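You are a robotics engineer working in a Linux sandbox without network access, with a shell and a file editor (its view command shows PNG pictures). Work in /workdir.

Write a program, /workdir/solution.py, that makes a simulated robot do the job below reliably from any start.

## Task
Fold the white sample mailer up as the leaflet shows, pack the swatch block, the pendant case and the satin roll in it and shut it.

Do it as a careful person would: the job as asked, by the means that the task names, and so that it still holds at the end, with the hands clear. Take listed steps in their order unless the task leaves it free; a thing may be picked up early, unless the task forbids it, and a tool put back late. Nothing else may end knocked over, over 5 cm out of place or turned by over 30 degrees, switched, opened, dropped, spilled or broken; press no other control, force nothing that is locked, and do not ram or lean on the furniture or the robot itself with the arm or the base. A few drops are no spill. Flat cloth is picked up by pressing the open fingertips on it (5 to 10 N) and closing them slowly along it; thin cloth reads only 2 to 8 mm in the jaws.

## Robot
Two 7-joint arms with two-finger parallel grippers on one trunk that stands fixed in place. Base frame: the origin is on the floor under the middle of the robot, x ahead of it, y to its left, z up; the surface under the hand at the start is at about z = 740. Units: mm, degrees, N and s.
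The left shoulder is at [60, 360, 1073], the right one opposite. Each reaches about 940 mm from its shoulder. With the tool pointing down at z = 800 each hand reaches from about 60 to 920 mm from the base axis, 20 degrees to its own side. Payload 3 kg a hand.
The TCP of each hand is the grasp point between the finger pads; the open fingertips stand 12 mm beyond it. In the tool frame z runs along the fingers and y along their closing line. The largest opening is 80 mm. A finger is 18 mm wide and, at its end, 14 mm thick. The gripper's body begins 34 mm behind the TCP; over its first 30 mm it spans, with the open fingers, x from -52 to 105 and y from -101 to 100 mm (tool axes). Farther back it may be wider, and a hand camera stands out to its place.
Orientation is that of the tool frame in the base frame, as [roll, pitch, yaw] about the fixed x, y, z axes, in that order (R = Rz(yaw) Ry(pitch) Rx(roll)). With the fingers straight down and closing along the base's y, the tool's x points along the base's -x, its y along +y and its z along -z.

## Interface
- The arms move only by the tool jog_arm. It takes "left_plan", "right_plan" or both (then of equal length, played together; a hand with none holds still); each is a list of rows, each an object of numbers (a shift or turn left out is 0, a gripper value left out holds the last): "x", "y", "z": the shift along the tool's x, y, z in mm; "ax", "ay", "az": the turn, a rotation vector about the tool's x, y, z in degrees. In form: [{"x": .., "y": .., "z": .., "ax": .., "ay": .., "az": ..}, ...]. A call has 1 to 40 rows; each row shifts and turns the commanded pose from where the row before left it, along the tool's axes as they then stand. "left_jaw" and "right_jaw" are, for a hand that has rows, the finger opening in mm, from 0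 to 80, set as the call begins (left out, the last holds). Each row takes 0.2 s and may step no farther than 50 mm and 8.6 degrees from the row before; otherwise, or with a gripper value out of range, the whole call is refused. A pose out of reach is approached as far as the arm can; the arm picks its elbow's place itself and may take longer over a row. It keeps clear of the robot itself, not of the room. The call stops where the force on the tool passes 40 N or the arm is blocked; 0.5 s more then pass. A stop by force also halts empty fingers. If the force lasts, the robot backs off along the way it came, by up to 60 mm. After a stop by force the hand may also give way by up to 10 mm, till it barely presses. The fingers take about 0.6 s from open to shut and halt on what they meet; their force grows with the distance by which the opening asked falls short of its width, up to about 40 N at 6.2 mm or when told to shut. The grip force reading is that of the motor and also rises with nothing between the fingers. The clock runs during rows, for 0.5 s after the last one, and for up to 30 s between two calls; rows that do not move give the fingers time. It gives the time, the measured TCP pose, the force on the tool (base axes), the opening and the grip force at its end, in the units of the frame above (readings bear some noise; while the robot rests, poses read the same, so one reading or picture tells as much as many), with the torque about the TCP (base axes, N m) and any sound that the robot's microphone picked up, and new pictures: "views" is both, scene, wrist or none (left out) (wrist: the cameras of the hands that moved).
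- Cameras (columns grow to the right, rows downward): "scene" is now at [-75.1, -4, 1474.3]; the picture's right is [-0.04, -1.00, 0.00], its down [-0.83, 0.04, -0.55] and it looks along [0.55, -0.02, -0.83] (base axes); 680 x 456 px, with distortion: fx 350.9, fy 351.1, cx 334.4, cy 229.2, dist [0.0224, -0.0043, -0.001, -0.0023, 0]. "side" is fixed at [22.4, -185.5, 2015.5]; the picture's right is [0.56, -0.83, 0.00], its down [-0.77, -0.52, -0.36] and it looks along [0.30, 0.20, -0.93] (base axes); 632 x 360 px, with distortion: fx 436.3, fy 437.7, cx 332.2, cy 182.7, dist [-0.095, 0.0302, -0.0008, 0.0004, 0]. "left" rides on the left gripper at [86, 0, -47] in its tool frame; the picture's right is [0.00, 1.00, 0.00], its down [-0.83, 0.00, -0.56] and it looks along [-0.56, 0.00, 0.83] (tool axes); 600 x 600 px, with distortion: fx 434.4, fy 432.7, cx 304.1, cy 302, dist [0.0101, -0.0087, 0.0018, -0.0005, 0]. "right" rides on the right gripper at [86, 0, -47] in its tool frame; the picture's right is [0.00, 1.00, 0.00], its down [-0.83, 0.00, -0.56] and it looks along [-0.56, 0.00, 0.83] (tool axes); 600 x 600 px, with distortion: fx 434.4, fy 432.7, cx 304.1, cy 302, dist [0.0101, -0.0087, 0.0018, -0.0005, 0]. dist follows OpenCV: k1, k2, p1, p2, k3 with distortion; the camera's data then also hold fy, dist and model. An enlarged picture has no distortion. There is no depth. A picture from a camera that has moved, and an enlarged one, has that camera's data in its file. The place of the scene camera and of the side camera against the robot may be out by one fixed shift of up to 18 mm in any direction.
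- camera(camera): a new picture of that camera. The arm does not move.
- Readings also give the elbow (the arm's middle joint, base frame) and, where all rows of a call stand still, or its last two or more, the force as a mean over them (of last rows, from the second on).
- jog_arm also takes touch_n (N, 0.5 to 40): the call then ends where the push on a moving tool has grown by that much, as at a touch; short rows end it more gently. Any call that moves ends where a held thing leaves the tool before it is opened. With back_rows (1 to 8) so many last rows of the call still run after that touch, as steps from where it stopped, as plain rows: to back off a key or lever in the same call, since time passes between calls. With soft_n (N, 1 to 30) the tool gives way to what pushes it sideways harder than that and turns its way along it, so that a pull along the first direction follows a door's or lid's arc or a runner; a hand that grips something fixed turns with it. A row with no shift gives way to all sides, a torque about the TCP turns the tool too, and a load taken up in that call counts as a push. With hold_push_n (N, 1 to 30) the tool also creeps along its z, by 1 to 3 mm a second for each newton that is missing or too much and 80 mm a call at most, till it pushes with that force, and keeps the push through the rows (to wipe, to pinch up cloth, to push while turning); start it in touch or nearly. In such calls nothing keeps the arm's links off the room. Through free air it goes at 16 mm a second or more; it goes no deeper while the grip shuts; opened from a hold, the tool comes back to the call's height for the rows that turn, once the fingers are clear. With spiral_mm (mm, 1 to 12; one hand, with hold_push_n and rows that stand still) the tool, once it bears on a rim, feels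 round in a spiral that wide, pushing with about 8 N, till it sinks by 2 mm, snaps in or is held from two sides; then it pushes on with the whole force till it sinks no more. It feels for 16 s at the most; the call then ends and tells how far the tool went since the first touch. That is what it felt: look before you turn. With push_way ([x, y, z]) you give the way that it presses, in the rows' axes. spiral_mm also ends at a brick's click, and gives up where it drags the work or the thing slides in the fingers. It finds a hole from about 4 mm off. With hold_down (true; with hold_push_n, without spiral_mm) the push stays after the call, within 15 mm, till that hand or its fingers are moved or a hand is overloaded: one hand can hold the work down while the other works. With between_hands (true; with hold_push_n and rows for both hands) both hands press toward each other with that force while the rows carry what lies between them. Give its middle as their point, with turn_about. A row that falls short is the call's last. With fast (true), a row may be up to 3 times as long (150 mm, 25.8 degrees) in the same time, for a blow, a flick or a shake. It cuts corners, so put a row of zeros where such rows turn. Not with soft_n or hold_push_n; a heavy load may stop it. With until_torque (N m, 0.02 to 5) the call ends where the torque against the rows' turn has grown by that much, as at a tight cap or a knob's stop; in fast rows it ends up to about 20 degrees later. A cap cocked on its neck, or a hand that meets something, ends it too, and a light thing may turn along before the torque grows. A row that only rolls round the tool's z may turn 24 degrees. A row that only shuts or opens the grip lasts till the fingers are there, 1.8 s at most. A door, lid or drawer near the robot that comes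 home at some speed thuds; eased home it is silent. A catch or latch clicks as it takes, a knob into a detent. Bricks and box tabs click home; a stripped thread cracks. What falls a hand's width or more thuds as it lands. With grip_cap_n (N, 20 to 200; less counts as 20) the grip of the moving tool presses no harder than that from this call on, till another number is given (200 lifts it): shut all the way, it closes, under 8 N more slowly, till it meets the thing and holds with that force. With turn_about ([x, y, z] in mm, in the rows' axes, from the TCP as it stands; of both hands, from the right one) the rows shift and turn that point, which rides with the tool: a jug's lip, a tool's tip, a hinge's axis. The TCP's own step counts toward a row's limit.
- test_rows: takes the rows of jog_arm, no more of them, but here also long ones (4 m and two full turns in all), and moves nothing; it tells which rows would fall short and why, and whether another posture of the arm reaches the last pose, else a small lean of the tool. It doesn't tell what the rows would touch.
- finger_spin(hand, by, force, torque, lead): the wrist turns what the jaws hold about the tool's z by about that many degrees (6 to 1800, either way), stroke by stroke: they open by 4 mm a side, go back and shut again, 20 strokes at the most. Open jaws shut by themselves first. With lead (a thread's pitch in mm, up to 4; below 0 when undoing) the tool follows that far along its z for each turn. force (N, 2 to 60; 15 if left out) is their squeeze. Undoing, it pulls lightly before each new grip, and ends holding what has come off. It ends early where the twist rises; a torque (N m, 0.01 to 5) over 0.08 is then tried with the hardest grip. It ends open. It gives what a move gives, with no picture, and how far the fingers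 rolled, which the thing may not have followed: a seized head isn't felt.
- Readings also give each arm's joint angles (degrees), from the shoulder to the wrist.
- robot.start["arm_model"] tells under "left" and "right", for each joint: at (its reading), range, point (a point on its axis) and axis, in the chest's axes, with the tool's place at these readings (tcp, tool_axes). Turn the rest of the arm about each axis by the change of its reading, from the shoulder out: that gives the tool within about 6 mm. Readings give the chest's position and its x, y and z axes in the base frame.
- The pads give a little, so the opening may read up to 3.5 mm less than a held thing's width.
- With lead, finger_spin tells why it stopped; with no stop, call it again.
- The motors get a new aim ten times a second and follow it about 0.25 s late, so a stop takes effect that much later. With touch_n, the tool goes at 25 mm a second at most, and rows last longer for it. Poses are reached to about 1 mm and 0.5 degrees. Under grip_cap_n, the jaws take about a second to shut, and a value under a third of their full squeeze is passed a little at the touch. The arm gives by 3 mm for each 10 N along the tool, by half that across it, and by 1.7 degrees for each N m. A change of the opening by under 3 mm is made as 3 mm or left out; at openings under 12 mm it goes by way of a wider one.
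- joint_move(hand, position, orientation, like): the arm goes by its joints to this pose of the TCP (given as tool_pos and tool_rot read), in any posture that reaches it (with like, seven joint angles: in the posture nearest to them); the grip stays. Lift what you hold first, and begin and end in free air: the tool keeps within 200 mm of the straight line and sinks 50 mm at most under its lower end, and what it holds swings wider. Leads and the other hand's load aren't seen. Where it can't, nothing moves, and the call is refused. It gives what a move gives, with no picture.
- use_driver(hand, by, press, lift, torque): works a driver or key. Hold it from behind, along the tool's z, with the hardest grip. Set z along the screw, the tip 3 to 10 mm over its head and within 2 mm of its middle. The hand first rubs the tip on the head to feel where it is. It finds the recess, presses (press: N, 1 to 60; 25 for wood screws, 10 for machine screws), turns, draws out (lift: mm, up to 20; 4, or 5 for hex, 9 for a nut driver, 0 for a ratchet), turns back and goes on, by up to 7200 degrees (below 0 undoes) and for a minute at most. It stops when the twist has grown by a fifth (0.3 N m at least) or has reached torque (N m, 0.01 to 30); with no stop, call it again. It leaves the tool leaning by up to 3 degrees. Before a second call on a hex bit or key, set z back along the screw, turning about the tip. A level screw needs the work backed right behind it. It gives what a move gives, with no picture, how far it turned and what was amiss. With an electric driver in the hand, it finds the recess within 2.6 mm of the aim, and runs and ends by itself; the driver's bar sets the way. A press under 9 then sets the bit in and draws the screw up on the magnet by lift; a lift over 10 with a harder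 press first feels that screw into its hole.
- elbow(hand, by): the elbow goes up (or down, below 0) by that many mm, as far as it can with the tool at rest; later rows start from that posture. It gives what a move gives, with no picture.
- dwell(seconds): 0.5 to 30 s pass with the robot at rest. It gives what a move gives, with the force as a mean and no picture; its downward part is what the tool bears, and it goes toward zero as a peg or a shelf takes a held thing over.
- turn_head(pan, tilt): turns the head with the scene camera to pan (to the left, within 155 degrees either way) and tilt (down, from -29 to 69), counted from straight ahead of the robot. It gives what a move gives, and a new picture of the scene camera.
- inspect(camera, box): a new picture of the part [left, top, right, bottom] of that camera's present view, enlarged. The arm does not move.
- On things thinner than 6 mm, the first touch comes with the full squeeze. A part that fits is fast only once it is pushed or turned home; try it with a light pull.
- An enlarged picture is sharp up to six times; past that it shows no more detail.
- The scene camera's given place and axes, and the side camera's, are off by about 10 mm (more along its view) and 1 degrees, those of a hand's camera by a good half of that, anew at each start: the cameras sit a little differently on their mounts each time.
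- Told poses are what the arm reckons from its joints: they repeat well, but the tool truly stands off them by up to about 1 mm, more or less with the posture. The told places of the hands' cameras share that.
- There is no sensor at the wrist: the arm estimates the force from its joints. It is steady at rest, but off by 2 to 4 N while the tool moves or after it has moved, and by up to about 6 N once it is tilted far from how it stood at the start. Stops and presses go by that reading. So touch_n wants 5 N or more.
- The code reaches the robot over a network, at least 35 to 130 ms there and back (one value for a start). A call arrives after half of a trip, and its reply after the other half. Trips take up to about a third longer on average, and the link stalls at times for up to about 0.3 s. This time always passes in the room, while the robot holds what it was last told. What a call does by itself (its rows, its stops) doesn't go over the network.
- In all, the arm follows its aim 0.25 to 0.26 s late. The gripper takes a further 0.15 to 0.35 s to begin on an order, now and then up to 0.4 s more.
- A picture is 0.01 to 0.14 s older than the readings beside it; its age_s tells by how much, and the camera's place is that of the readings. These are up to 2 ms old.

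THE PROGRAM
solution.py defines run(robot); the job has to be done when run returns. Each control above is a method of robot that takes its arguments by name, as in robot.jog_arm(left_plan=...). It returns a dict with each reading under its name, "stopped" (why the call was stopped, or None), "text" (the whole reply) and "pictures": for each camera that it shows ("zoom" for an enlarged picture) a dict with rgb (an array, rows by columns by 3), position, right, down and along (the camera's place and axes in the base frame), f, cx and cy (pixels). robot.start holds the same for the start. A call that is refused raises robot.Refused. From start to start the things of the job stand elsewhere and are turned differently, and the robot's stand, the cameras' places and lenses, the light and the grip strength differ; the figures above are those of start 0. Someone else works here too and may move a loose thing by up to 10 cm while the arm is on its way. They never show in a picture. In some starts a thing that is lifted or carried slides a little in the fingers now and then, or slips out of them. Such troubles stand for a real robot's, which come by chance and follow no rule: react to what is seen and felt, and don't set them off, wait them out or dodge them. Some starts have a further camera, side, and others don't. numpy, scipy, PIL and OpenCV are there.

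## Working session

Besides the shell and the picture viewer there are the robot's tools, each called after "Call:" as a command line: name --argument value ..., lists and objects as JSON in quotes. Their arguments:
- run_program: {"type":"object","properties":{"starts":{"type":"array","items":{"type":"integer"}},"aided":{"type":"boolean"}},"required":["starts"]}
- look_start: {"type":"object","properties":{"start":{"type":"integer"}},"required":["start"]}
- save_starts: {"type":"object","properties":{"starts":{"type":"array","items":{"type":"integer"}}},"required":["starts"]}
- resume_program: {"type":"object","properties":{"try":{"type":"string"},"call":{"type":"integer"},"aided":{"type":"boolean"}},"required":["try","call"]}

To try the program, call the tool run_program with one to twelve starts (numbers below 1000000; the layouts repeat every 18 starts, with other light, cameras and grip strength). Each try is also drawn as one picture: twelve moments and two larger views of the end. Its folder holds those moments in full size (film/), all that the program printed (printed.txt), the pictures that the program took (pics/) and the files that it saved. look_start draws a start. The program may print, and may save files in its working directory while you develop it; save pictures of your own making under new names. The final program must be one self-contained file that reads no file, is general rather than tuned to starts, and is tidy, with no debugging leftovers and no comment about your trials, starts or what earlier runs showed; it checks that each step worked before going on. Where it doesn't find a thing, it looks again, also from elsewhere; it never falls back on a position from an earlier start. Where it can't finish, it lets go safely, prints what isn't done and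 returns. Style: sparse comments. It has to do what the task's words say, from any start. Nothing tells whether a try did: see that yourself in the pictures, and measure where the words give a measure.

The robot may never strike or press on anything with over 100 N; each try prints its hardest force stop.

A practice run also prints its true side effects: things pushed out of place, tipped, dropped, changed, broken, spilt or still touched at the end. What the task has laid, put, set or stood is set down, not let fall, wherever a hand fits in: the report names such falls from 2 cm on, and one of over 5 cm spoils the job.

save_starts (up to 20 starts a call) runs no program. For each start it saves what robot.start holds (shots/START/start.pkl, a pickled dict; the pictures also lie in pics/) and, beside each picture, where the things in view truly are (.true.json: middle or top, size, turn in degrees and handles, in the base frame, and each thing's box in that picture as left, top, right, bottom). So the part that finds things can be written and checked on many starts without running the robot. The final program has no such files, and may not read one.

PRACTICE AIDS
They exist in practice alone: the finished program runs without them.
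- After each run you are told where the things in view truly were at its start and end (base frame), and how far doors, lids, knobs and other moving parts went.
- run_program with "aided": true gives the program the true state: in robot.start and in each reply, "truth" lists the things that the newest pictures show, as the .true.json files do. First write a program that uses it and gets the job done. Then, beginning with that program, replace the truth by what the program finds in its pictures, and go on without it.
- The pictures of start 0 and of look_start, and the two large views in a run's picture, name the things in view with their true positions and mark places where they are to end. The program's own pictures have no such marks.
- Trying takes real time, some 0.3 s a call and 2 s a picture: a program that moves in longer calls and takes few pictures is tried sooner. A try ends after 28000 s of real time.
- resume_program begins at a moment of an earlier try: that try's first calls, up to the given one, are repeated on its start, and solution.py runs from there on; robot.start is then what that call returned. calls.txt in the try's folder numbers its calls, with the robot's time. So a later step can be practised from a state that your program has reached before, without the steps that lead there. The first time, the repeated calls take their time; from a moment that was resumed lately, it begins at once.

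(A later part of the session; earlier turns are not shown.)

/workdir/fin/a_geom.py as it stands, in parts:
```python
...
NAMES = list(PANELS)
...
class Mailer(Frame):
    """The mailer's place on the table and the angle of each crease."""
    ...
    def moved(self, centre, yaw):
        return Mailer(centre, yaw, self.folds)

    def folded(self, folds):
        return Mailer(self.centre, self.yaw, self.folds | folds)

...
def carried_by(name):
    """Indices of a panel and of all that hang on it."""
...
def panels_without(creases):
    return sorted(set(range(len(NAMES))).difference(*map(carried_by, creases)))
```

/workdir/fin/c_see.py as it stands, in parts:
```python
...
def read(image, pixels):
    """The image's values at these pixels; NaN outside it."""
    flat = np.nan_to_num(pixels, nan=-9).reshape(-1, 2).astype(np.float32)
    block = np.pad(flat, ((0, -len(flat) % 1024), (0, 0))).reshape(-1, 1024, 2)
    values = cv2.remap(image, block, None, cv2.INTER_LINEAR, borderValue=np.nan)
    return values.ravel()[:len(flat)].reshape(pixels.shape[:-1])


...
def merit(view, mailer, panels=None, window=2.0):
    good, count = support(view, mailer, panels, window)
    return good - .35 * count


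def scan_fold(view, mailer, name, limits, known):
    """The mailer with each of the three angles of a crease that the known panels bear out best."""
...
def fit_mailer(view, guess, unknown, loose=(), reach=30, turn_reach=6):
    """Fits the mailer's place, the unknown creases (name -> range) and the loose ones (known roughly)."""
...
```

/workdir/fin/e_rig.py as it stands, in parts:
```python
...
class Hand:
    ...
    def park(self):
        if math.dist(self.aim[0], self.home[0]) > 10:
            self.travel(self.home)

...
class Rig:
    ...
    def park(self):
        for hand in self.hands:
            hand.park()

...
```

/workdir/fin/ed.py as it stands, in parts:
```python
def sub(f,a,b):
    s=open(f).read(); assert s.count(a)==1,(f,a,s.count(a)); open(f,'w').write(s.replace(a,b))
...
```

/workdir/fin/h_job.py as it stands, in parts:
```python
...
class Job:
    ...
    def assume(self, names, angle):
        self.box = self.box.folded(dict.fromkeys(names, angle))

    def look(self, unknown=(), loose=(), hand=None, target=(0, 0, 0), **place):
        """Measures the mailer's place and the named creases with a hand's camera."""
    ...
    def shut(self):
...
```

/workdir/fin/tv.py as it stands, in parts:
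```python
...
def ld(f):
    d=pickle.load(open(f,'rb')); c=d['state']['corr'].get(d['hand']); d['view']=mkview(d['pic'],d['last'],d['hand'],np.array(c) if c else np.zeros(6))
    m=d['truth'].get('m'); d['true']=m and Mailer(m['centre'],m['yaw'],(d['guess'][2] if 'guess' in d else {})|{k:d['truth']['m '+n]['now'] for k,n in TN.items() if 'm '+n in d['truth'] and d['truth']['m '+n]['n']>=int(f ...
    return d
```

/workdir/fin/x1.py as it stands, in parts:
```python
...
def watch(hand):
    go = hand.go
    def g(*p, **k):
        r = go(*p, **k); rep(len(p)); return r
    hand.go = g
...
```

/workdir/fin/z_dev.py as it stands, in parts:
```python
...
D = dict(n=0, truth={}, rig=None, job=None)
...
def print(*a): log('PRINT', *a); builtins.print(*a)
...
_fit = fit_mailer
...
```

```bash
cd /workdir/fin; cat h_job.py
```

```text
# ---------------------------------------------------------------- the job

EARS = {side: [side + ' back ear', side + ' front ear'] for side in HANDS}
WALLS = {side: [f'{side} {part}' for part in ('outer', 'roof', 'inner')] for side in HANDS}
WINGS = ['left wing', 'right wing']


class Job:
    def __init__(self, robot):
        self.rig = Rig(robot)
        self.left, self.right = self.rig.hands
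        self.box, self.spots, self.carton, self.depth = None, {}, None, None

    def steps(self):
        return [('find the blank and the samples', self.survey),
                ('fold the front wall up', self.raise_front),
                ('fold the back wall up', self.raise_back),
                ('fold the ears in and lock the right side', self.lock_right),
                ('lock the left side', self.lock_left),
                ('pack the samples', self.pack_all),
                ('fold the wings of the lid', self.bend_wings),
                ('shut the lid', self.shut)]

    def persist(self, action, check, tries=3):
        """Repeats the action till the check after it is passed."""
        for _ in range(tries):
            try:
                action()
                self.rig.park()
            except Trouble as trouble:
                print('Backing out:', trouble)
                self.back_out()
            passed = check()
            self.rig.park()
            if passed:
                return
        raise Trouble('it did not work in several tries')

    def back_out(self):
        """Lets go of whatever the hands hold or press, and draws them out."""
        for hand in self.rig.hands:
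            try:
                hand.aim = hand.pose
                if hand.aim[0][2] < SAFE - 50:
                    if 1 < hand.gap < 60:
                        hand.jaws(hand.gap + 16)
                    hand.slide(-40 * hand.aim[1][:, 2], 4)
            except Trouble as trouble:
                print('While letting go:', trouble)
        for hand in sorted(self.rig.hands * 2, key=lambda hand: -hand.aim[0][2]):
            try:
                hand.park()
            except Trouble as trouble:
                print('While parking:', trouble)

    # Looking

    def assume(self, names, angle):
        self.box = self.box.folded(dict.fromkeys(names, angle))

    def look(self, unknown=(), loose=(), hand=None, target=(0, 0, 0), **place):
        """Measures the mailer's place and the named creases with a hand's camera."""
        hand, unknown = hand or self.left, dict(unknown)
        for swing in (0, 0, 20, -20):
            try:
                view = hand.view_from(self.box, target, swing=swing, **place)
            except Trouble:
                place = {}
                continue
            box, fit = fit_mailer(view, self.box, unknown, loose)
            if fit < .6:
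                box, fit = max((box, fit), fit_mailer(view, self.box, unknown, loose, 130, 32), key=lambda f: f[1])
            if fit > .4:
                shift, self.box = math.dist(box.centre, self.box.centre), box
                if shift < 50:
                    return view
        raise Trouble('the mailer cannot be made out')

    def look_at_side(self, hand, unknown=(), loose=()):
        self.look(unknown, loose, hand, (60 * hand.side, 0, 0), bearing=90 - 90 * hand.side, tilt=25, distance=380)

    def confirm(self):
        """Checks with the head camera that the mailer has not been moved since the last look."""
        view = self.rig.view('scene')
        box = search_mailer(view, self.box, 110, 5, range(-20, 21, 5))
        there, here = (support(view, place, window=3)[0] for place in (box, self.box))
        if math.dist(box.centre, self.box.centre) > 12 and there > 1.2 * here:
            raise Trouble('the mailer has been moved')

    def survey(self):
        self.rig.park()
        pan, tilt = self.rig.now['head pan, tilt']
        for turned in (0, 15, -15):
            if turned:
                self.rig.call('turn_head', pan=pan + turned, tilt=tilt)
            view = self.rig.view('scene')
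            rough = search_mailer(view, Mailer((450, 130), -90), 260, 12, range(-180, 180, 5))
            blank, fit = fit_mailer(view, rough, {})
            if fit > .35 and self.calibrate(blank):
                break
        else:
            raise Trouble('the blank is not to be seen')
        self.carton = carton_bounds(self.rig.view('scene'), self.box)
        for sample in SAMPLES:
            self.find(sample)
        x = self.box.centre[0]
        self.depth = np.clip(460, x - 15, x + 105)

    def calibrate(self, blank):
        """The flat blank, seen from several sides, tells how each camera sits."""
        views, self.rig.corrections = [], {}
        for hand, places in ((self.right, ((0, 20, 25), (70, 20, -25))), (self.left, ((-80, 15, -25), (80, 15, 25)))):
            for offset, tilt, swing in places:
                bearing = blank.bearing(hand.arm.shoulder) + offset
                view = hand.view_from(blank, (0, 80, 0), bearing, tilt, swing=swing)
                if not views:
                    blank = fit_mailer(view, blank, {}, reach=60)[0]
                views.append((hand.name, view))
            hand.park()
        blank, corrections = calibrate(views, blank)
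        scene = self.rig.view('scene')
        seen = fit_mailer(scene, blank, {}, reach=60)[0]
        if min(quality(view, blank) for _, view in views) < .6:
            return False
        self.box, self.rig.corrections = blank, corrections | {'scene': align(scene, seen, blank)}
        return True

    def find(self, sample):
        """Finds a sample roughly: with the head camera, or else from above with a hand's."""
        self.rig.park()
        spot = spot_by_colour(self.rig.view('scene'), sample, TABLE + 24)
        for hand, x, y in ((self.right, 450, -230), (self.left, 450, 200), (self.right, 620, -100), (self.right, 300, -100)):
            if spot is None:
                spot = spot_by_colour(hand.view_from(Frame((x, y), 0), (0, 0, 0)), sample, TABLE + 24)
                hand.park()
        if spot is None:
            raise Trouble(f'the {sample.name} is not to be seen')
        self.spots[sample] = spot

    # Folding

    def station(self, width, farthest, most_turn, room):
        """A y and yaw for the mailer: beside the samples, and with room (u, v) before the carton."""
        def cost(place):
            u, v, _ = Frame((self.depth, place[0]), place[1]).local(self.carton).T
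            return 20 * max(0, np.minimum(room[0] - u, room[1] - v).max()) + place[0] - 4 * place[1]

        nearest = np.clip(max(spot.centre[1] for spot in self.spots.values()) + 75 + width, 200, farthest)
        return min(((y, -90 - more) for y in np.arange(nearest, farthest + 1, 10) for more in range(0, most_turn + 1, 5)),
                   key=cost)

    def carry(self, y, yaw, unknown=(), loose=(), target=(0, 0, 0)):
        """Moves the mailer by its front wall to where both hands can do the next step."""
        goal = Frame((self.depth, y), yaw)

        def action():
            hand, start = self.right, self.box
            slant = np.clip((90 - start.folds['front']) / 13, 0, 1)
            handle, R = vec(30, -71.5 - 5.5 * slant, 0), down(0, 0, -6 * slant)
            begin, end = start.point(handle), goal.point(handle)
            # While it lies flat, the blank is first drawn away from the samples, to have room to turn.
            clear = vec(begin[0] + 10, max(begin[1] + 70, end[1] + 60), TABLE) if start.folds['back'] < 30 else begin
            way = [Frame(clear + t * (end - clear), start.yaw + t * wrap(yaw - start.yaw)).pose((0, 0, 33.5), R)
                   for t in np.linspace(0, 1, 13)]
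            grip = start.pose(handle + (0, 0, 32), R)
            hand.jaws(50)
            hand.travel(raised(grip, 66), way[::6])
            hand.go(raised(grip, 30))
            if hand.go(grip, step=5, touch_n=10) or not 1.5 < hand.jaws(0, cap=20) < 5:
                raise Trouble('the front wall is not between the fingers')
            try:
                hand.go(*way, raised(way[-1], -1.5), step=15, twist=3, carrying=True)
            finally:
                spin = hand.pose[1] @ grip[1].T
                self.box = start.moved(hand.pose[0] + spin @ (start.centre - grip[0]),
                                       start.yaw + math.degrees(math.atan2(spin[1, 0], spin[0, 0])))
            hand.jaws(30)
            hand.lift(56, step=30)

        def arrived():
            return math.dist(self.box.centre, goal.centre) < 30 and abs(wrap(self.box.yaw - yaw)) < 6

        def check():
            self.look(unknown, loose, target=target)
            return arrived()

        if not arrived():
            self.persist(action, check)

    def raise_front(self):
        def action():
            pin_for_front(self.left, self.right, self.box)
            self.confirm()
            fold_front(self.left, self.right, self.box)
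            self.assume(['front'], 77)

        def check():
            self.look({'front': (0, 110)}, target=(0, 80, 0))
            return self.box.folds['front'] > 65

        self.persist(action, check)

    def raise_back(self):
        def action():
            pin_for_back(self.right, self.box)
            self.confirm()
            fold_back(self.left, self.right, self.box)
            self.assume(['back'], 66)

        def check():
            self.look({'back': (0, 100), 'lid': (-20, 25)}, ['front', 'tuck'])
            return self.box.folds['back'] > 56

        self.carry(np.clip(self.box.centre[1] + 5, 100, 260), -15, loose=['front'], target=(0, 80, 0))
        self.persist(action, check)

    def tuck_ears(self, hand, unknown, loose):
        back, front = EARS[hand.name]
        for _ in range(3):
            todo = [path(hand.side, self.box) for ear, path in ((back, back_ear_path), (front, front_ear_path))
                    if self.box.folds[ear] < 72]
            if not todo:
                return
            fold_ears(hand, todo)
            self.assume([back, front], 89)
            self.look_at_side(hand, unknown | {back: (0, 130), front: (0, 130)}, loose)
        raise Trouble(f'the {hand.name} ears do not stay in')

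    def locked(self, hand):
        outer, roof, inner = WALLS[hand.name]
        self.look_at_side(hand, {'back': (50, 92), 'front': (55, 92), 'lid': (-45, 10),
                                 outer: (0, 92), roof: (0, 92), inner: (0, 110)}, ['tuck'])
        if self.box.folds[outer] < 84:
            return False
        self.assume(WALLS[hand.name] + EARS[hand.name], 90)
        return True

    def lock_right(self):
        left, right = self.rig.hands

        def action():
            pin_side(right, self.box)
            self.look_at_side(left, loose=['back', 'front', 'lid', 'tuck'])
            if math.dist(right.tip(self.box), (135, 0, 3)) > 20:
                raise Trouble('the mailer has been moved')
            self.tuck_ears(left, {'front': (55, 90), 'back': (40, 80)}, ['lid', 'tuck'])
            pin_ears(left, self.box)
            unpin_side(right, self.box)
            self.box = self.box.folded({'front': 90, 'back': 90, 'lid': -33} | dict.fromkeys(EARS['left'], 102))
            self.look_at_side(right, {'front': (55, 92), 'back': (50, 92), 'lid': (-45, 10)}, ['tuck'])
            if min(self.box.folds['front'], self.box.folds['back']) < 82:
                raise Trouble('an ear has slipped from under the fingers')
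            self.assume(['front', 'back'], 90)
            self.tuck_ears(right, {}, ['lid', 'tuck'])
            floor = roll_side(right, self.box)
            unpin_ears(left, self.box)
            seat_side(right, self.box, floor)
            release_side(right)
            self.assume(WALLS['right'] + EARS['right'] + EARS['left'] + ['front', 'back'], 89)
            self.assume(['lid'], -20)

        self.carry(*self.station(275, 350, 10, (355, 215)), {'back': (45, 80)}, ['front', 'lid', 'tuck'])
        self.persist(action, lambda: self.locked(right))

    def lock_left(self):
        left, right = self.rig.hands

        def action():
            clamp_side(right, self.box)
            self.look_at_side(left, dict.fromkeys(EARS['left'], (0, 130)), ['lid', 'tuck'])
            self.tuck_ears(left, {}, ['lid', 'tuck'])
            seat_side(left, self.box, roll_side(left, self.box))
            release_side(left)
            left.park()
            release_side(right)
            self.assume(WALLS['left'] + ['front', 'back'], 89)

        self.persist(action, lambda: self.locked(left))

    # Packing

    def plan_grasp(self, sample):
        """The hand and heading that reach the sample and its berth, with most room for the fingers."""
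        spot = self.spots[sample]
        around = np.vstack([self.box.place(EDGE_PANEL, EDGE_POINT), self.carton]
                           + [other.rim_at(place) for other, place in self.spots.items() if other is not sample])

        def cost(heading):
            room = clearance(grasp_pose(sample, spot, heading), sample.width + 16, around)
            return abs(wrap(heading - self.box.yaw + 90)) - 40 * min(room, 9)

        first = spot.yaw if sample.symmetry else self.box.yaw
        headings = sorted(first + np.arange(0, 360, sample.symmetry or 30), key=cost)
        for heading in headings:
            grasp = grasp_pose(sample, spot, heading)
            way = way_to_berth(sample, grasp, self.box)
            for hand in (self.right, self.left):
                if hand.reaches(raised(grasp, 170), grasp, *way):
                    return hand, heading, way
        raise Trouble(f'the {sample.name} is out of reach')

    def sight(self, view, sample):
        rough = spot_by_colour(view, sample, TABLE + 24)
        return rough and spot_by_marking(view, sample, rough)

    def approach(self, sample):
        """Hovers over the sample till two looks agree on where it lies."""
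        self.find(sample)
        for _ in range(4):
            hand, heading, way = self.plan_grasp(sample)
            self.rig.hands[hand is self.left].park()
            hand.jaws(80)
            grasp = grasp_pose(sample, self.spots[sample], heading)
            hand.travel(raised(grasp, 160), [grasp, *way])
            for height, tolerance in ((100, 40), (None, 8)):
                before, spot = self.spots[sample], self.sight(self.rig.view(hand.name), sample)
                if spot is None:
                    self.find(sample)
                    break
                self.spots[sample], grasp = spot, grasp_pose(sample, spot, heading)
                if math.dist(spot.centre, before.centre) > tolerance:
                    break
                if height is None:
                    return hand, grasp
                hand.go(raised(grasp, height), step=45)
        raise Trouble(f'the {sample.name} cannot be made out')

    def pack(self, sample):
        def action():
            hand, grasp = self.approach(sample)
            pick(hand, sample, grasp)
            way = way_to_berth(sample, grasp, self.box)
            try:
                hand.go(*way[:-4], carrying=True)
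                self.confirm()
                hand.go(*way[-4:], carrying=True)
                set_down(hand, sample, self.box)
            except Trouble:
                put_back(hand, sample, grasp, way)
                raise

        self.persist(action, lambda: sample not in self.unpacked(), tries=4)

    def unpacked(self):
        view = self.look({'lid': (-45, 10)}, ['tuck'])
        missing = []
        for sample in SAMPLES:
            spot = self.sight(view, sample)
            self.spots[sample] = spot or self.spots[sample]
            if not (spot and lies_packed(sample, spot, self.box)):
                missing.append(sample)
        return missing

    def pack_all(self):
        self.carry(*self.station(180, 270, 30, (470, 215)), {'lid': (-45, 10)}, ['tuck'])
        for sample in SAMPLES:
            self.pack(sample)

    # Shutting

    def bend_wings(self):
        def action():
            fold_wings(self.rig, self.box)
            self.assume(WINGS, 95)

        def check():
            self.look({'lid': (-45, 20)} | dict.fromkeys(WINGS, (0, 130)), ['tuck'])
            return min(self.box.folds[wing] for wing in WINGS) > 84

        self.persist(action, check)

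    def shut(self):
        def action():
            pin_box(self.right, self.box)
            if self.box.folds['tuck'] < 18:
                bend_tuck(self.left, self.box)
                self.box = self.box.folded({'lid': 90 - self.box.folds['back'], 'tuck': 27})
            shut_lid(self.left, self.box)
            unpin_box(self.right, self.box)
            self.assume(['lid', 'tuck'], 90)

        def check():
            self.look({'lid': (-30, 92), 'tuck': (0, 100)}, bearing=180, tilt=45, distance=380)
            return self.box.folds['lid'] > 84

        self.persist(action, check)


def run(robot):
    job = Job(robot)
    steps = job.steps()
    for index, (_, step) in enumerate(steps):
        try:
            step()
        except Trouble as trouble:
            job.back_out()
            print(f'Stopped: {trouble}. Not done: ' + '; '.join(name for name, _ in steps[index:]) + '.')
            return
    print('The mailer is folded, packed and shut.')
```

```bash
cd /workdir/fin; cat z_dev.py x_common.py ed.py tv.py t11.py lg; cat ../dev/pk.py ../dev/mon.py
```

```text
# ======== development harness (not part of the final file)
import json, pickle, time, builtins
np.set_printoptions(precision=1, suppress=True, linewidth=200)
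LOG = open('log.txt', 'w')
D = dict(n=0, truth={}, rig=None, job=None)
def log(*a): builtins.print(D['n'], *a, file=LOG, flush=True)
def print(*a): log('PRINT', *a); builtins.print(*a)
TN = {'front': 'front wall', 'back': 'back wall', 'lid': 'lid', 'tuck': 'tuck flap'}
SN = {'front': 'F', 'back': 'B', 'lid': 'lid', 'tuck': 'tuck'}
for s_ in HANDS:
    for a_, b_, c_ in (('front ear', 'front ear', 'fe'), ('back ear', 'back ear', 'be'), ('wing', 'lid wing', 'w'), ('outer', 'outer wall', 'o'), ('roof', 'wall top', 't'), ('inner', 'inner wall', 'i')):
        TN[f'{s_} {a_}'] = f'{s_} {b_}'; SN[f'{s_} {a_}'] = s_[0].upper() + c_
_call = Rig.call
def call(self, name, **k):
    D['n'] += 1
    try: r = _call(self, name, **k)
    except Trouble as e: log('REFUSED', e, k.get('hand'), np.round(k.get('position', 0))); raise
    for t in r.get('truth') or []: D['truth'][t['name'].replace('white sample mailer', 'm').strip()] = dict(t, n=D['n'])
    if r.get('stopped') and 'as much as' not in r['stopped']: log('STOP', r['stopped'][:90])
    if r.get('heard'): log('HEARD', r['heard'])
    if 'out of reach' in r['text']: log('SHORT', [l for l in r['text'].split('\n') if 'out of reach' in l])
    if name == 'camera': D['pic'] = (k['camera'], r['pictures'][k['camera']])
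    return r
Rig.call = call
def state():
    j = D['job']; b = j.box
    return dict(box=b and [list(b.centre[:2]), b.yaw, b.folds], corr={k: list(v) for k, v in j.rig.corrections.items()}, depth=j.depth,
                spots={s.name: [list(p.centre[:2]), p.yaw, p.top, p.sure] for s, p in j.spots.items()}, carton=None if j.carton is None else j.carton[j.carton[:, 2] == 750, :2].round().tolist())
EXTRA = ('locked',)
def dump(tag, **k):
    pickle.dump(dict(pic=D['pic'][1], hand=D['pic'][0], tag=tag, truth=D['truth'], state=state(), last={a: b for a, b in D['job'].rig.now.items() if a not in ('pictures', 'truth')}, **k), open(f"{D['n']:03d}_{tag}.pkl", 'wb'))
_fit = fit_mailer
def fit_mailer(view, guess, unknown, loose=(), reach=30, turn_reach=6):
    t0 = time.time(); m, q = _fit(view, guess, unknown, loose, reach, turn_reach); T = D['truth']; o = ''
    dump('fit', guess=[list(guess.centre[:2]), guess.yaw, guess.folds], unknown=dict(unknown), loose=list(loose))
    if 'm' in T: o = 'err %s %.1f' % (m.local(T['m']['centre'])[:2] * -1, wrap(m.yaw - T['m']['yaw']))
    for k in NAMES[1:]:
        t = T.get('m ' + TN[k]); fresh = t and t['n'] == D['n']
        if (k in unknown or k in loose) and (k != 'tuck' or abs(m.folds[k]) > 3) or fresh and abs(t['now'] - m.folds[k]) > 4: o += f" {SN[k]} {m.folds[k]:.0f}" + (f"/{t['now']:.0f}" if fresh else '')
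    log('FIT', D['pic'][0], 'q%.2f' % q, m.centre[:2].round(), round(m.yaw), 'mv', guess.local(m.centre)[:2].round(), o)
    return m, q
_marking = spot_by_marking
def spot_by_marking(view, sample, rough):
    s = _marking(view, sample, rough); t = D['truth'].get(sample.name); dump('spot')
    log('SPOT', sample.name[:6], s.centre[:2].round(), 'top %.0f' % s.top, '' if s.sure else 'ROUGH', 'box', D['job'].box.local(s.centre)[:2].round(),
        'err %s %.0f a %.0f' % ((s.centre - t['centre'])[:2], s.top - t['centre'][2] - 9, wrap(s.yaw - t['yaw'], sample.symmetry or 1)) if t else '')
    return s
_confirm = Job.confirm
def confirm(self):
    try: _confirm(self)
    finally: dump('confirm')
Job.confirm = confirm
def traced(f):
    def g(*a, **k):
        j = D['job']; log('>', f.__name__, *[x.name for x in a if isinstance(x, (Hand, Sample))], *[round(x) for x in a if isinstance(x, (int, float))])
        builtins.print(D['n'], f.__name__, json.dumps(state(), default=float), file=STATES, flush=True)
        r = f(*a, **k)
        if f.__name__ in DETAIL: log('  <', f.__name__, r, *[(h.name[0], h.tip(j.box).round(1).tolist(), h.gap) for h in a if isinstance(h, Hand)])
        return r
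    g.__name__ = f.__name__
    return g
STATES = open('states.txt', 'w')
DETAIL = ('seat_side', 'roll_side', 'pin_ears', 'pin_box', 'pick', 'clamp_side')
for f_ in 'pin_for_front fold_front pin_for_back fold_back fold_ears pin_side pin_ears roll_side seat_side clamp_side unpin_ears pick set_down fold_wings pin_box bend_tuck shut_lid'.split():
    if f_ in globals(): globals()[f_] = traced(globals()[f_])
for f_ in 'raise_front raise_back lock_right lock_left pack_all pack bend_wings shut carry'.split(): setattr(Job, f_, traced(getattr(Job, f_)))
_init = Job.__init__
def init(self, robot):
    if 'arm_model' not in robot.start: robot.start['arm_model'] = MODEL
    _init(self, robot); D['job'] = self
    if STATE:
        self.box = Mailer(*STATE['box']); self.depth = STATE['depth']; self.rig.corrections = {k: np.array(v) for k, v in STATE['corr'].items()}
        self.spots = {s: Spot(*STATE['spots'][s.name]) for s in SAMPLES if s.name in STATE['spots']}; D['n'] = CALL; self.carton = np.array([(*p, TABLE + w) for p in STATE.get('carton') or [(9999, 9999)] for w in range(10, 240, 25)])
Job.__init__ = init
_steps = Job.steps
def steps(self):
    S = _steps(self); N = [f.__name__ for _, f in S]
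    return S[N.index(FIRST) if FIRST else 0:N.index(LAST) + 1 if LAST else None]
Job.steps = steps

def rep(tag='', cams=('scene', 'side')):
    j = D['job']; n0 = D['n']
    for c in cams:
        try: j.rig.call('camera', camera=c)
        except Exception: pass
    T = D['truth']; o = ''
    for k in NAMES[1:]:
        t = T.get('m ' + TN[k])
        if t and t['n'] > n0 and abs(t['now']) > 2 and (k in WATCH or abs(t['now'] - 90) > 3): o += f" {SN[k]}={t['now']:.1f}"
    log(tag, '|', o, '| m', j.box.local(T['m']['centre'])[:2], *[(h.name[0], (np.array(j.rig.now[h.name + '_force']) @ j.box.R).round().tolist(), h.tip(j.box).round(1).tolist(), h.gap) for h in j.rig.hands if h.pose[0][2] < 1030])
WATCH = ('lid', 'tuck')
def watch(hand):
    go = hand.go
    def g(*p, **k):
        r = go(*p, **k); rep(len(p)); return r
    hand.go = g
def sub(f,a,b):
    s=open(f).read(); assert s.count(a)==1,(f,a,s.count(a)); open(f,'w').write(s.replace(a,b))
def cut(f,a,b,new):
    s=open(f).read(); i=s.index(a); j=s.index(b,i) if b else len(s); open(f,'w').write(s[:i]+new+s[j:])
import pickle,glob,sys,time,os
for f in ('a_geom','b_arm','c_see','d_item'): exec(open(f'/workdir/fin/{f}.py').read())
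np.set_printoptions(precision=2,suppress=True,linewidth=200)
S0=pickle.load(open('/workdir/shots/0/start.pkl','rb'))
ARMS={h:Arm(h,S0['arm_model'][h],S0['chest position'],S0['chest axes']) for h in HANDS}
TN={'front':'front wall','back':'back wall','lid':'lid','tuck':'tuck flap'}
for s in HANDS: TN.update({s+' front ear':s+' front ear',s+' back ear':s+' back ear',s+' wing':s+' lid wing',s+' outer':s+' outer wall',s+' roof':s+' wall top',s+' inner':s+' inner wall'})
def mkview(pic,last,cam,corr=np.zeros(6)):
    v=View(pic,corr)
    for h in HANDS:
        p=np.array(last[h+'_tool_pos']); R=Rotation.from_euler('xyz',last[h+'_tool_rot'],degrees=True).as_matrix()
        B=hand_boxes(last[h+'_finger_gap'])
        for c in (B[:4] if h==cam else B): v.hide_hull(p+c@R.T)
        if h!=cam: v.hide_spheres(*ARMS[h].spheres(np.radians(last[h+'_joint angles'])))
    return v
def load(f,corr=None):
    d=pickle.load(open(f,'rb')); d['view']=mkview(d['pic'],d['last'],d['hand'],corr[d['hand']] if corr else np.zeros(6))
    m=d['truth']['m']; d['true']=Mailer(m['centre'],m['yaw'],{k:d['truth']['m '+n]['now'] for k,n in TN.items() if 'm '+n in d['truth']})
    d['fresh']=[k for k,n in TN.items() if 'm '+n in d['truth'] and d['truth']['m '+n]['time']>=d['last']['time']-.5]
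    return d
def draw(v,m,z=1):
    im=v.rgb.copy(); im[v.hidden>0]*=.6; im=cv2.resize(im,None,fx=z,fy=z,interpolation=cv2.INTER_CUBIC).clip(0,255).astype(np.uint8)
    _,_,P,O,_=visible_edges(v,m); f,n,s=find_edges(v,v.channel(0),P,O,2)
    for p,k in zip(v.project(P),s):
        if np.isfinite(k): cv2.circle(im,tuple(int(x) for x in (p+.5)*z*8-4),10,(0,255,0) if k>.5 else (255,160,0) if k>0 else (255,0,0),-1,cv2.LINE_AA,3)
    return im
def show(ims,c=3):
    from PIL import Image
    h,w=ims[0].shape[:2]; o=Image.new('RGB',(w*min(c,len(ims)),h*((len(ims)+c-1)//c)))
    for i,m in enumerate(ims): o.paste(Image.fromarray(m),(i%c*w,i//c*h))
    o.save('/workdir/pics/a.png')
def cal(run,verbose=True):
    D=[load(f) for f in sorted(glob.glob(run+'/*_cal.pkl'))]; T=D[0]['true']; t=time.time()
    m=T.moved(T.centre+(12,-9,0),T.yaw+3)
    m,sc=fit_mailer(D[0]['view'],m,{})
    e0=np.r_[T.local(m.centre)[:2],m.yaw-T.yaw]
    m,corr=calibrate([(d['hand'],d['view']) for d in D],m)
    if verbose: print(run[-12:],'%.2f'%sc,e0,np.r_[T.local(m.centre)[:2],m.yaw-T.yaw],corr['left'],corr['right'],[('%.2f'%(lambda g,n:g/n)(*support(d['view'],m))) for d in D],'%.1fs'%(time.time()-t))
    return m,corr,D
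def ld(f):
    d=pickle.load(open(f,'rb')); c=d['state']['corr'].get(d['hand']); d['view']=mkview(d['pic'],d['last'],d['hand'],np.array(c) if c else np.zeros(6))
    m=d['truth'].get('m'); d['true']=m and Mailer(m['centre'],m['yaw'],(d['guess'][2] if 'guess' in d else {})|{k:d['truth']['m '+n]['now'] for k,n in TN.items() if 'm '+n in d['truth'] and d['truth']['m '+n]['n']>=int(f.split('/')[-1][:3])-3})
    return d
exec(open('/workdir/fin/tv.py').read())
ims=[]
for f in sum((sorted(glob.glob('/workdir/runs/'+a+'_fit.pkl')) for a in sys.argv[1:]),[]):
    d=ld(f)
    if d['hand']=='scene' or not d['unknown']: continue
    v=d['view']; T=d['true']; G=Mailer(*d['guess']); t=time.time()
    m,q=fit_mailer(v,G,d['unknown'],d['loose'])
    print(f[14:-8],'q%.2f'%q,T.local(m.centre)[:2].round(1),'%.1f'%(m.yaw-T.yaw),' '.join(f"{k} {m.folds[k]:.0f}/{T.folds[k]:.0f}" for k in [*d['unknown'],*d['loose']]),'%.1fs'%(time.time()-t))
    ims.append(draw(v,m))
show(ims[-6:])
#!/bin/bash
cd /workdir; for d in $(ls -d runs/* | tail -${1:-1}); do echo == $d $(tail -1 $d/calls.txt); grep -E "${2:-.}" $d/log.txt | cut -c1-${W:-230}; done
import sys,pickle
from PIL import Image
fs=sys.argv[2:]; H=int(sys.argv[1]); im=[Image.fromarray(pickle.load(open(f,'rb'))['pic']['rgb']).resize((H,H)) for f in fs]
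n=len(im); c=n if n<=3 else (n+1)//2 if n<=8 else 4
o=Image.new('RGB',(H*c,H*((n+c-1)//c)))
for i,m in enumerate(im): o.paste(m,(i%c*H,i//c*H))
o.save('/workdir/pics/a.png')
import sys,glob
from PIL import Image
fs=sys.argv[2:]; H=int(sys.argv[1]); im=[Image.open(f).convert('RGB') for f in fs]; im=[m.resize((m.width*H//m.height,H)) for m in im]
n=len(im); c=n if n<=3 else (n+1)//2 if n<=8 else 4; w=max(m.width for m in im)
o=Image.new('RGB',(w*c,H*((n+c-1)//c)))
for i,m in enumerate(im): o.paste(m,(i%c*w,i//c*H))
o.save('/workdir/pics/a.png')
```

```bash
cd /workdir; ls -d runs/* | tail -14; ls runs/092*/*.pkl; W=170 fin/lg 1 | tail -30; python3 fin/t11.py '092*/*'
```

```text
runs/080_start17
runs/081_start2
runs/081_start9
runs/082_start9
runs/083_start9
runs/084_start9
runs/085_start9
runs/086_start9
runs/087_start9
runs/088_start9
runs/089_start9
runs/090_start9
runs/091_start9
runs/092_start9
runs/092_start9/407_fit.pkl
runs/092_start9/441_fit.pkl
== runs/092_start9 445 821.7 s joint_move
407 FIT left q0.56 [475. 199.] -91 mv [-2. 16.] err [1.4 0.3] -0.0 lid 92/41 tuck 90/52 Rt 90/81 Ri 90/98
407 FIT left q0.56 [475. 199.] -91 mv [-2. 16.] err [1.4 0.1] -0.1 lid 92/41 tuck 90/52 Rt 90/81 Ri 90/98
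409 > shut
409 > pin_box right
415   < pin_box None ('r', [109.7, 0.8, 52.8], 0.0)
415 > shut_lid left
418 4 |  lid=41.4 tuck=51.8 Rw=95.2 Rt=81.0 Ri=98.1 | m [-1.4 -0.1] ('r', [5.0, -2.0, 19.0], [109.6, 0.9, 52.7], 0.0)
422 2 |  lid=69.0 tuck=99.6 Rw=95.2 Rt=81.0 Ri=98.1 | m [-1.4 -0.1] ('l', [0.0, -4.0, 1.0], [35.1, -56.2, 81.5], 45.8) ('r', [5.0, -0.0, 20.0], [109.9, 1.2, 52.5], 0.0)
423 STOP stopped in row 4 (left hand): the force on the tool passed its limit at 40 N (the readings
423 PRINT Backing out: stopped in row 4 (left hand): the force on the tool passed its limit at 40 N (the readings are from after the stop); the commanded pose is now the 
426 4 |  lid=66.3 tuck=54.8 Rw=95.2 Rt=80.8 Ri=98.3 | m [-1.5  2.9] ('l', [1.0, -2.0, 1.0], [36.4, -55.9, 78.0], 62.4) ('r', [2.0, 3.0, 5.0], [110.5, 2.3, 53.4], 0.0)
429 4 |  lid=54.2 tuck=54.8 Rw=95.2 Rt=80.8 Ri=98.3 | m [-2.4  1.9] ('l', [1.0, -1.0, 0.0], [35.3, -89.2, 97.7], 62.3) ('r', [2.0, 2.0, 4.0], [110.2, 2.0, 53.1], 0.0)
433 1 |  lid=41.4 tuck=54.8 Rw=95.2 Rt=80.8 Ri=98.3 | m [-2.4  1.9] ('r', [0.0, 2.0, 0.0], [137.4, 1.9, 81.2], 0.0)
440 2 |  lid=41.4 tuck=54.8 Rw=95.2 Rt=80.8 Ri=98.3 | m [-2.4  1.9] ('l', [-2.0, -0.0, -1.0], [-168.5, 0.1, 238.6], 62.3)
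441 FIT left q0.53 [477. 200.] -90 mv [-1.  2.] err [1.3 0.1] -0.1 lid 92/41 tuck 90/55 Rt 90/81 Ri 90/98
441 FIT left q0.54 [477. 200.] -90 mv [-1.  2.] err [ 1.3 -0.1] -0.2 lid 92/41 tuck 90/55 Rt 90/81 Ri 90/98
444 1 |  lid=41.4 tuck=54.8 Rw=95.2 Rt=80.8 | m [-1.3  0.1]
092_start9/407 q0.77 [ 1.4 -1. ] -0.5 lid 43/41 tuck 51/52 2.2s
092_start9/441 q0.53 [1.3 0.1] -0.1 lid 92/41 tuck 90/55 2.2s
```

View /workdir/pics/a.png

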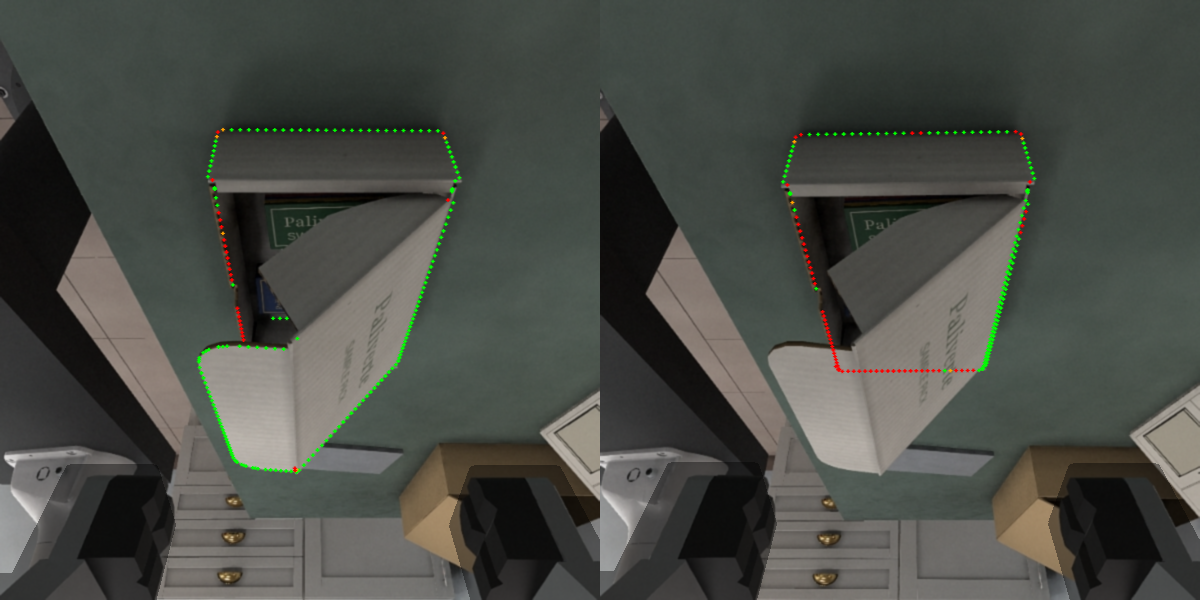

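```bash
cd /workdir/fin; cat > t12.py <<'E'
exec(open('/workdir/fin/tv.py').read())
for f in ['/workdir/runs/092_start9/407_fit.pkl','/workdir/runs/092_start9/441_fit.pkl',sorted(glob.glob('/workdir/runs/081_start2/*_fit.pkl'))[-1]]:
    d=ld(f); v=d['view']; T=d['true']; G=Mailer(*d['guess']); print(f,d['unknown'],{k:round(x) for k,x in G.folds.items()})
    G=G.moved(T.centre,T.yaw)
    for known in (panels_without(['tuck']),list(range(len(NAMES)))):
        panels=[i for i in carried_by('lid') if i in known]
        print([(a,round(merit(v,G.folded({'lid':a}),panels,3.0))) for a in list(range(34,50,2))+list(range(82,93))])
        print([round(m.folds['lid']) for m in scan_fold(v,G,'lid',(-30,90),known)])
    for lim in (92,90,89):
        m,q=fit_mailer(v,Mailer(*d['guess']),{'lid':(-30,lim),'tuck':(0,100)}); print(lim,'%.2f'%q,m.folds['lid'],m.folds['tuck'],T.folds['lid'],T.folds['tuck'],T.folds['back'])
E
python3 t12.py
```

```text
/workdir/runs/092_start9/407_fit.pkl {'lid': (-30, 92), 'tuck': (0, 100)} {'base': 0, 'front': 90, 'back': 90, 'lid': 90, 'tuck': 90, 'left front ear': 90, 'left back ear': 90, 'left wing': 93, 'left outer': 90, 'left roof': 90, 'left inner': 90, 'right front ear': 90, 'right back ear': 90, 'right wing': 95, 'right outer': 90, 'right roof': 90, 'right inner': 90}
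[(34, 7), (36, 5), (38, 5), (40, 8), (42, 17), (44, 26), (46, 14), (48, 9), (82, 12), (83, 9), (84, 4), (85, 2), (86, 1), (87, 3), (88, 3), (89, 6), (90, 10), (91, 20), (92, 20)]
[43, 79, 23]
[(34, -10), (36, -12), (38, -9), (40, -6), (42, 2), (44, 10), (46, -2), (48, -7), (82, 12), (83, 9), (84, 4), (85, 0), (86, -2), (87, -2), (88, 3), (89, 5), (90, 10), (91, 20), (92, 20)]
[79, 90, 43]
92 0.77 42.95442936397161 51.282538023363195 41.4 51.8 91.1
90 0.77 42.95442936397161 51.282538023363195 41.4 51.8 91.1
89 0.77 42.95442936397161 51.282538023363195 41.4 51.8 91.1
/workdir/runs/092_start9/441_fit.pkl {'lid': (-30, 92), 'tuck': (0, 100)} {'base': 0, 'front': 90, 'back': 90, 'lid': 92, 'tuck': 90, 'left front ear': 90, 'left back ear': 90, 'left wing': 93, 'left outer': 90, 'left roof': 90, 'left inner': 90, 'right front ear': 90, 'right back ear': 90, 'right wing': 95, 'right outer': 90, 'right roof': 90, 'right inner': 90}
[(34, -6), (36, -6), (38, -5), (40, -3), (42, 2), (44, 17), (46, 8), (48, 2), (82, 13), (83, 13), (84, 14), (85, 14), (86, 11), (87, 6), (88, 0), (89, 2), (90, 8), (91, 17), (92, 17)]
[44, 85, 19]
[(34, -23), (36, -20), (38, -19), (40, -20), (42, -14), (44, 0), (46, -7), (48, -15), (82, 19), (83, 18), (84, 10), (85, 5), (86, 4), (87, -3), (88, -9), (89, 2), (90, 8), (91, 17), (92, 17)]
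[82, 90, 60]
92 0.53 92.35540744301575 90.0 41.4 54.8 91.4
90 0.75 43.43338978841057 53.976684846324424 41.4 54.8 91.4
89 0.75 43.43338978841057 53.976684846324424 41.4 54.8 91.4
/workdir/runs/081_start2/159_fit.pkl {'lid': (-45, 10)} {'base': 0, 'front': 90, 'back': 90, 'lid': -33, 'tuck': -3, 'left front ear': 102, 'left back ear': 102, 'left wing': 0, 'left outer': 0, 'left roof': 0, 'left inner': 0, 'right front ear': 0, 'right back ear': 0, 'right wing': 0, 'right outer': 0, 'right roof': 0, 'right inner': 0}
[(34, -14), (36, -14), (38, -14), (40, -14), (42, -14), (44, -14), (46, -14), (48, -14), (82, -12), (83, -11), (84, -12), (85, -11), (86, -11), (87, -12), (88, -13), (89, -12), (90, -11), (91, -11), (92, -11)]
[-30, -25, 10]
[(34, -16), (36, -18), (38, -18), (40, -20), (42, -19), (44, -21), (46, -20), (48, -20), (82, -26), (83, -26), (84, -26), (85, -26), (86, -26), (87, -27), (88, -31), (89, -31), (90, -29), (91, -30), (92, -29)]
[-30, 12, -23]
92 0.67 -32.87757460994535 5.125103419814366 -32.6 -1.2 89.6
90 0.67 -32.87757460994535 5.125103419814366 -32.6 -1.2 89.6
89 0.67 -32.87757460994535 5.125103419814366 -32.6 -1.2 89.6
```

```bash
cd /workdir/fin; python3 - <<'E'
exec(open('ed.py').read())
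sub('h_job.py',"def look(self, unknown=(), loose=(), hand=None, target=(0, 0, 0), **place):","def look(self, unknown=(), loose=(), hand=None, target=(0, 0, 0), least=.4, **place):")
sub('h_job.py',"            if fit > .4:\n","            if fit > least:\n")
sub('h_job.py',"self.look({'lid': (-30, 92), 'tuck': (0, 100)}, bearing=180, tilt=45, distance=380)","self.look({'lid': (-30, 90), 'tuck': (0, 100)}, least=.58, bearing=180, tilt=45, distance=380)")
E
cat x1.py; grep -n "shut\|pin_box" ../runs/081_start9/states.txt | cut -c1-60
```

```text
def rep(tag='', cams=('scene', 'side')):
    j = D['job']; n0 = D['n']
    for c in cams:
        try: j.rig.call('camera', camera=c)
        except Exception: pass
    T = D['truth']; o = ''
    for k in NAMES[1:]:
        t = T.get('m ' + TN[k])
        if t and t['n'] > n0 and abs(t['now']) > 2 and (k in WATCH or abs(t['now'] - 90) > 3): o += f" {SN[k]}={t['now']:.1f}"
    log(tag, '|', o, '| m', j.box.local(T['m']['centre'])[:2], *[(h.name[0], (np.array(j.rig.now[h.name + '_force']) @ j.box.R).round().tolist(), h.tip(j.box).round(1).tolist(), h.gap) for h in j.rig.hands if h.pose[0][2] < 1030])
WATCH = ('lid', 'tuck')
def watch(hand):
    go = hand.go
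    def g(*p, **k):
        r = go(*p, **k); rep(len(p)); return r
    hand.go = g
WATCH=('right roof','right inner','right outer','front','back','left roof','left inner')
def run(robot):
    j = Job(robot); left,right=j.rig.hands; self=j
    unpin_ears(left, j.box); rep('unpinned')
    watch(right)
    seat_side(right,j.box,.16)
    clamp_side(right, j.box)
    self.assume(WALLS['right'] + EARS['right'] + EARS['left'], 90)
    self.assume(['lid'], -20)
    self.look_at_side(left, {'lid': (-45, 10)}, ['tuck'])
    f=roll_side(left, self.box); watch(left)
    seat_side(left, self.box, f)
    for hand in (left, right):
        release_side(hand)
34:373 shut {"box": [[459.26927672244824, 196.96845617157788
35:373 pin_box {"box": [[459.26927672244824, 196.96845617157
37:390 shut_lid {"box": [[459.26927672244824, 196.9684561715
```

```bash
cd /workdir/fin; cp x_common.py x1.py; cat >> x1.py <<'E'
def run(robot):
    j = Job(robot); D['n']=404; left,right=j.rig.hands
    j.assume(['lid', 'tuck'], 90)
    j.look({'lid': (-30, 90), 'tuck': (0, 100)}, least=.58, bearing=180, tilt=45, distance=380)
    j.rig.park()
    watch(left)
    j.shut()
E
./mk run=081_start9 at=shut extra=x1.py
```

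```text
resume 081_start9 373
```

Call:
resume_program --try "081_start9" --call 404 --aided true

```text
start 9: the program ran to its end; ended at 825 s after 56 calls; force stops 0; side effects: none; picture: runs/093_start9/film.png
truly, at the start (base frame, mm): white sample mailer middle [466.0, 50.0, 741.0], turned -101.0 degrees; swatch block middle [398.0, -305.0, 758.0], turned 80.0 degrees; white sample mailer inside top [470.0, 50.0, 743.0], turned -101.0 degrees; pendant case middle [481.0, -324.0, 758.0], turned 73.0 degrees; satin roll middle [564.0, -344.0, 758.0], turned 77.0 degrees; white sample mailer back wall middle [562.0, 32.0, 741.0], turned to -0.0 degrees (shut 90.0, open 0.0); white sample mailer left outer wall middle [491.0, 183.0, 741.0], turned to 0.0 degrees (shut 90.0, open 0.0); white sample mailer front wall middle [370.0, 68.0, 741.0], turned to 0.0 degrees (shut 90.0, open 0.0); white sample mailer left wall top middle [496.0, 212.0, 741.0], turned to 0.0 degrees (shut 90.0, open 0.0); sample board middle [481.0, -324.0, 744.0], turned 77.0 degrees; white sample mailer left back ear middle [586.0, 167.0, 741.0], turned to 0.0 degrees (shut 90.0, open 0.0); white sample mailer left front ear middle [396.0, 203.0, 741.0], turned to -0.0 degrees (shut 90.0, open 0.0); white sample mailer left inner wall middle [501.0, 241.0, 741.0], turned to 0.0 degrees (shut 90.0, open 0.0); white sample mailer right outer wall middle [441.0, -82.0, 741.0], turned to 0.0 degrees (shut 90.0, open 0.0); white sample mailer lid middle [657.0, 15.0, 741.0], turned to 0.0 degrees (shut 90.0, open 0.0); white sample mailer right back ear middle [536.0, -102.0, 741.0], turned to 0.0 degrees (shut 90.0, open 0.0)
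truly, at the end (base frame, mm): white sample mailer middle [478.0, 201.0, 741.0], turned -92.0 degrees; sample board middle [481.0, -324.0, 744.0], turned 77.0 degrees; white sample mailer left wall top middle [482.0, 306.0, 795.0], turned to 90.0 degrees (shut 90.0, open 0.0); white sample mailer left outer wall middle [482.0, 309.0, 768.0], turned to 89.5 degrees (shut 90.0, open 0.0); white sample mailer left lid wing middle [480.0, 297.0, 775.0], turned to 92.6 degrees (shut 90.0, open 0.0); white sample mailer left inner wall middle [482.0, 302.0, 768.0], turned to 89.2 degrees (shut 90.0, open 0.0)
truly, parts that move: white sample mailer back wall turns from 90 (shut) to 0 (open) degrees: -0 at the start, -0 to 91.1 on the way, 90.3 at the end; white sample mailer left outer wall turns from 90 (shut) to 0 (open) degrees: 0 at the start, 0 to 89.5 on the way, 89.5 at the end; white sample mailer front wall turns from 90 (shut) to 0 (open) degrees: 0 at the start, 0 to 89.5 on the way, 89.4 at the end; white sample mailer left wall top turns from 90 (shut) to 0 (open) degrees: 0 at the start, 0 to 90.3 on the way, 90 at the end; white sample mailer left back ear turns from 90 (shut) to 0 (open) degrees: 0 at the start, 0 to 0 on the way, 0 at the end; white sample mailer left front ear turns from 90 (shut) to 0 (open) degrees: -0 at the start, -0 to -0 on the way, -0 at the end; white sample mailer left inner wall turns from 90 (shut) to 0 (open) degrees: 0 at the start, 0 to 89.2 on the way, 89.2 at the end; white sample mailer right outer wall turns from 90 (shut) to 0 (open) degrees: 0 at the start, 0 to 90.5 on the way, 89.5 at the end
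```

```bash
cd /workdir; W=170 fin/lg 1
```

```text
== runs/093_start9 460 825.2 s joint_move
407 FIT left q0.77 [474. 199.] -91 mv [-2. 15.] err [ 1.4 -1. ] -0.5 lid 43/41 tuck 51/52 Rt 90/81 Ri 90/98
409 > shut
409 > pin_box right
415   < pin_box None ('r', [109.3, 0.8, 53.1], 0.0)
415 > shut_lid left
418 4 |  lid=41.4 tuck=51.8 Rw=95.2 Rt=81.0 Ri=98.1 | m [-1.4  1. ] ('r', [5.0, -1.0, 20.0], [109.4, 0.9, 53.0], 0.0)
422 2 |  lid=41.4 tuck=51.8 Rw=95.2 Rt=81.0 Ri=98.1 | m [-1.4  1. ] ('l', [-1.0, -0.0, -1.0], [35.1, -36.8, 201.7], 45.6) ('r', [6.0, 0.0, 20.0], [109.7, 1.0, 52.6], 0.0)
425 4 |  lid=49.0 tuck=85.0 Rw=95.2 Rt=81.0 Ri=98.1 | m [-1.4  1. ] ('l', [-2.0, -3.0, 1.0], [35.2, -32.5, 129.1], 46.0) ('r', [7.0, 1.0, 20.0], [110.0, 1.2, 52.7], 0.0)
428 1 |  lid=49.1 tuck=85.0 Rw=95.2 Rt=81.0 Ri=98.1 | m [-1.4  1. ] ('l', [-2.0, -2.0, 1.0], [35.1, -32.5, 129.0], 46.0) ('r', [6.0, 1.0, 19.0], [110.0, 1.2, 52.7], 0.0)
431 3 |  lid=69.0 tuck=99.7 Rw=95.2 Rt=81.0 Ri=98.1 | m [-1.5  4. ] ('l', [-3.0, -5.0, 4.0], [35.0, -33.4, 92.2], 46.8) ('r', [5.0, 2.0, 18.0], [110.1, 1.9, 52.0], 0.0)
434 2 |  lid=79.7 tuck=96.0 Rw=95.2 Rt=81.0 Ri=98.1 | m [-1.5  4. ] ('l', [-3.0, -3.0, 1.0], [35.0, -39.7, 71.6], 46.9) ('r', [5.0, 2.0, 19.0], [110.2, 2.1, 51.9], 0.0)
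437 3 |  lid=81.4 tuck=95.7 Rw=95.2 Rt=81.0 Ri=98.1 | m [-1.5  4. ] ('l', [-2.0, 1.0, 2.0], [34.9, -44.3, 73.8], 45.6) ('r', [5.0, 2.0, 18.0], [110.4, 2.1, 51.6], 0.0)
440 2 |  lid=89.6 tuck=89.9 Rw=95.2 Rt=81.0 Ri=98.1 | m [-1.5  4. ] ('l', [-4.0, 0.0, 14.0], [35.1, -45.0, 55.8], 45.5) ('r', [5.0, 1.0, 21.0], [110.5, 2.1, 51.5], 0.0)
443 3 |  lid=89.6 tuck=89.8 Rw=95.2 Rt=81.0 Ri=98.1 | m [-2.5  4. ] ('l', [-0.0, 0.0, -0.0], [35.1, -46.6, 153.9], 45.6) ('r', [5.0, 2.0, 18.0], [110.5, 2.1, 51.5], 0.0)
448 1 |  lid=89.6 tuck=89.8 Rw=95.2 Rt=80.9 Ri=98.3 | m [-2.5  4. ] ('r', [1.0, 2.0, 2.0], [169.4, -0.2, 130.0], 0.0)
455 2 |  lid=89.6 tuck=89.8 Rw=95.2 Rt=80.9 Ri=98.3 | m [-2.5  4. ] ('l', [-2.0, -0.0, -2.0], [-169.3, -0.3, 238.9], 45.6)
456 FIT left q0.70 [478. 200.] -92 mv [-1.  4.] err [1.2 0.3] -0.2 lid 88/90 tuck 100/90 Rt 90/81 Ri 90/98
459 1 |  lid=89.6 tuck=89.8 Rw=95.2 Rt=80.9 Ri=98.3 | m [-1.2 -0.3]
```

```bash
cd /workdir/fin; ./mk
```

```text
(no output)
```

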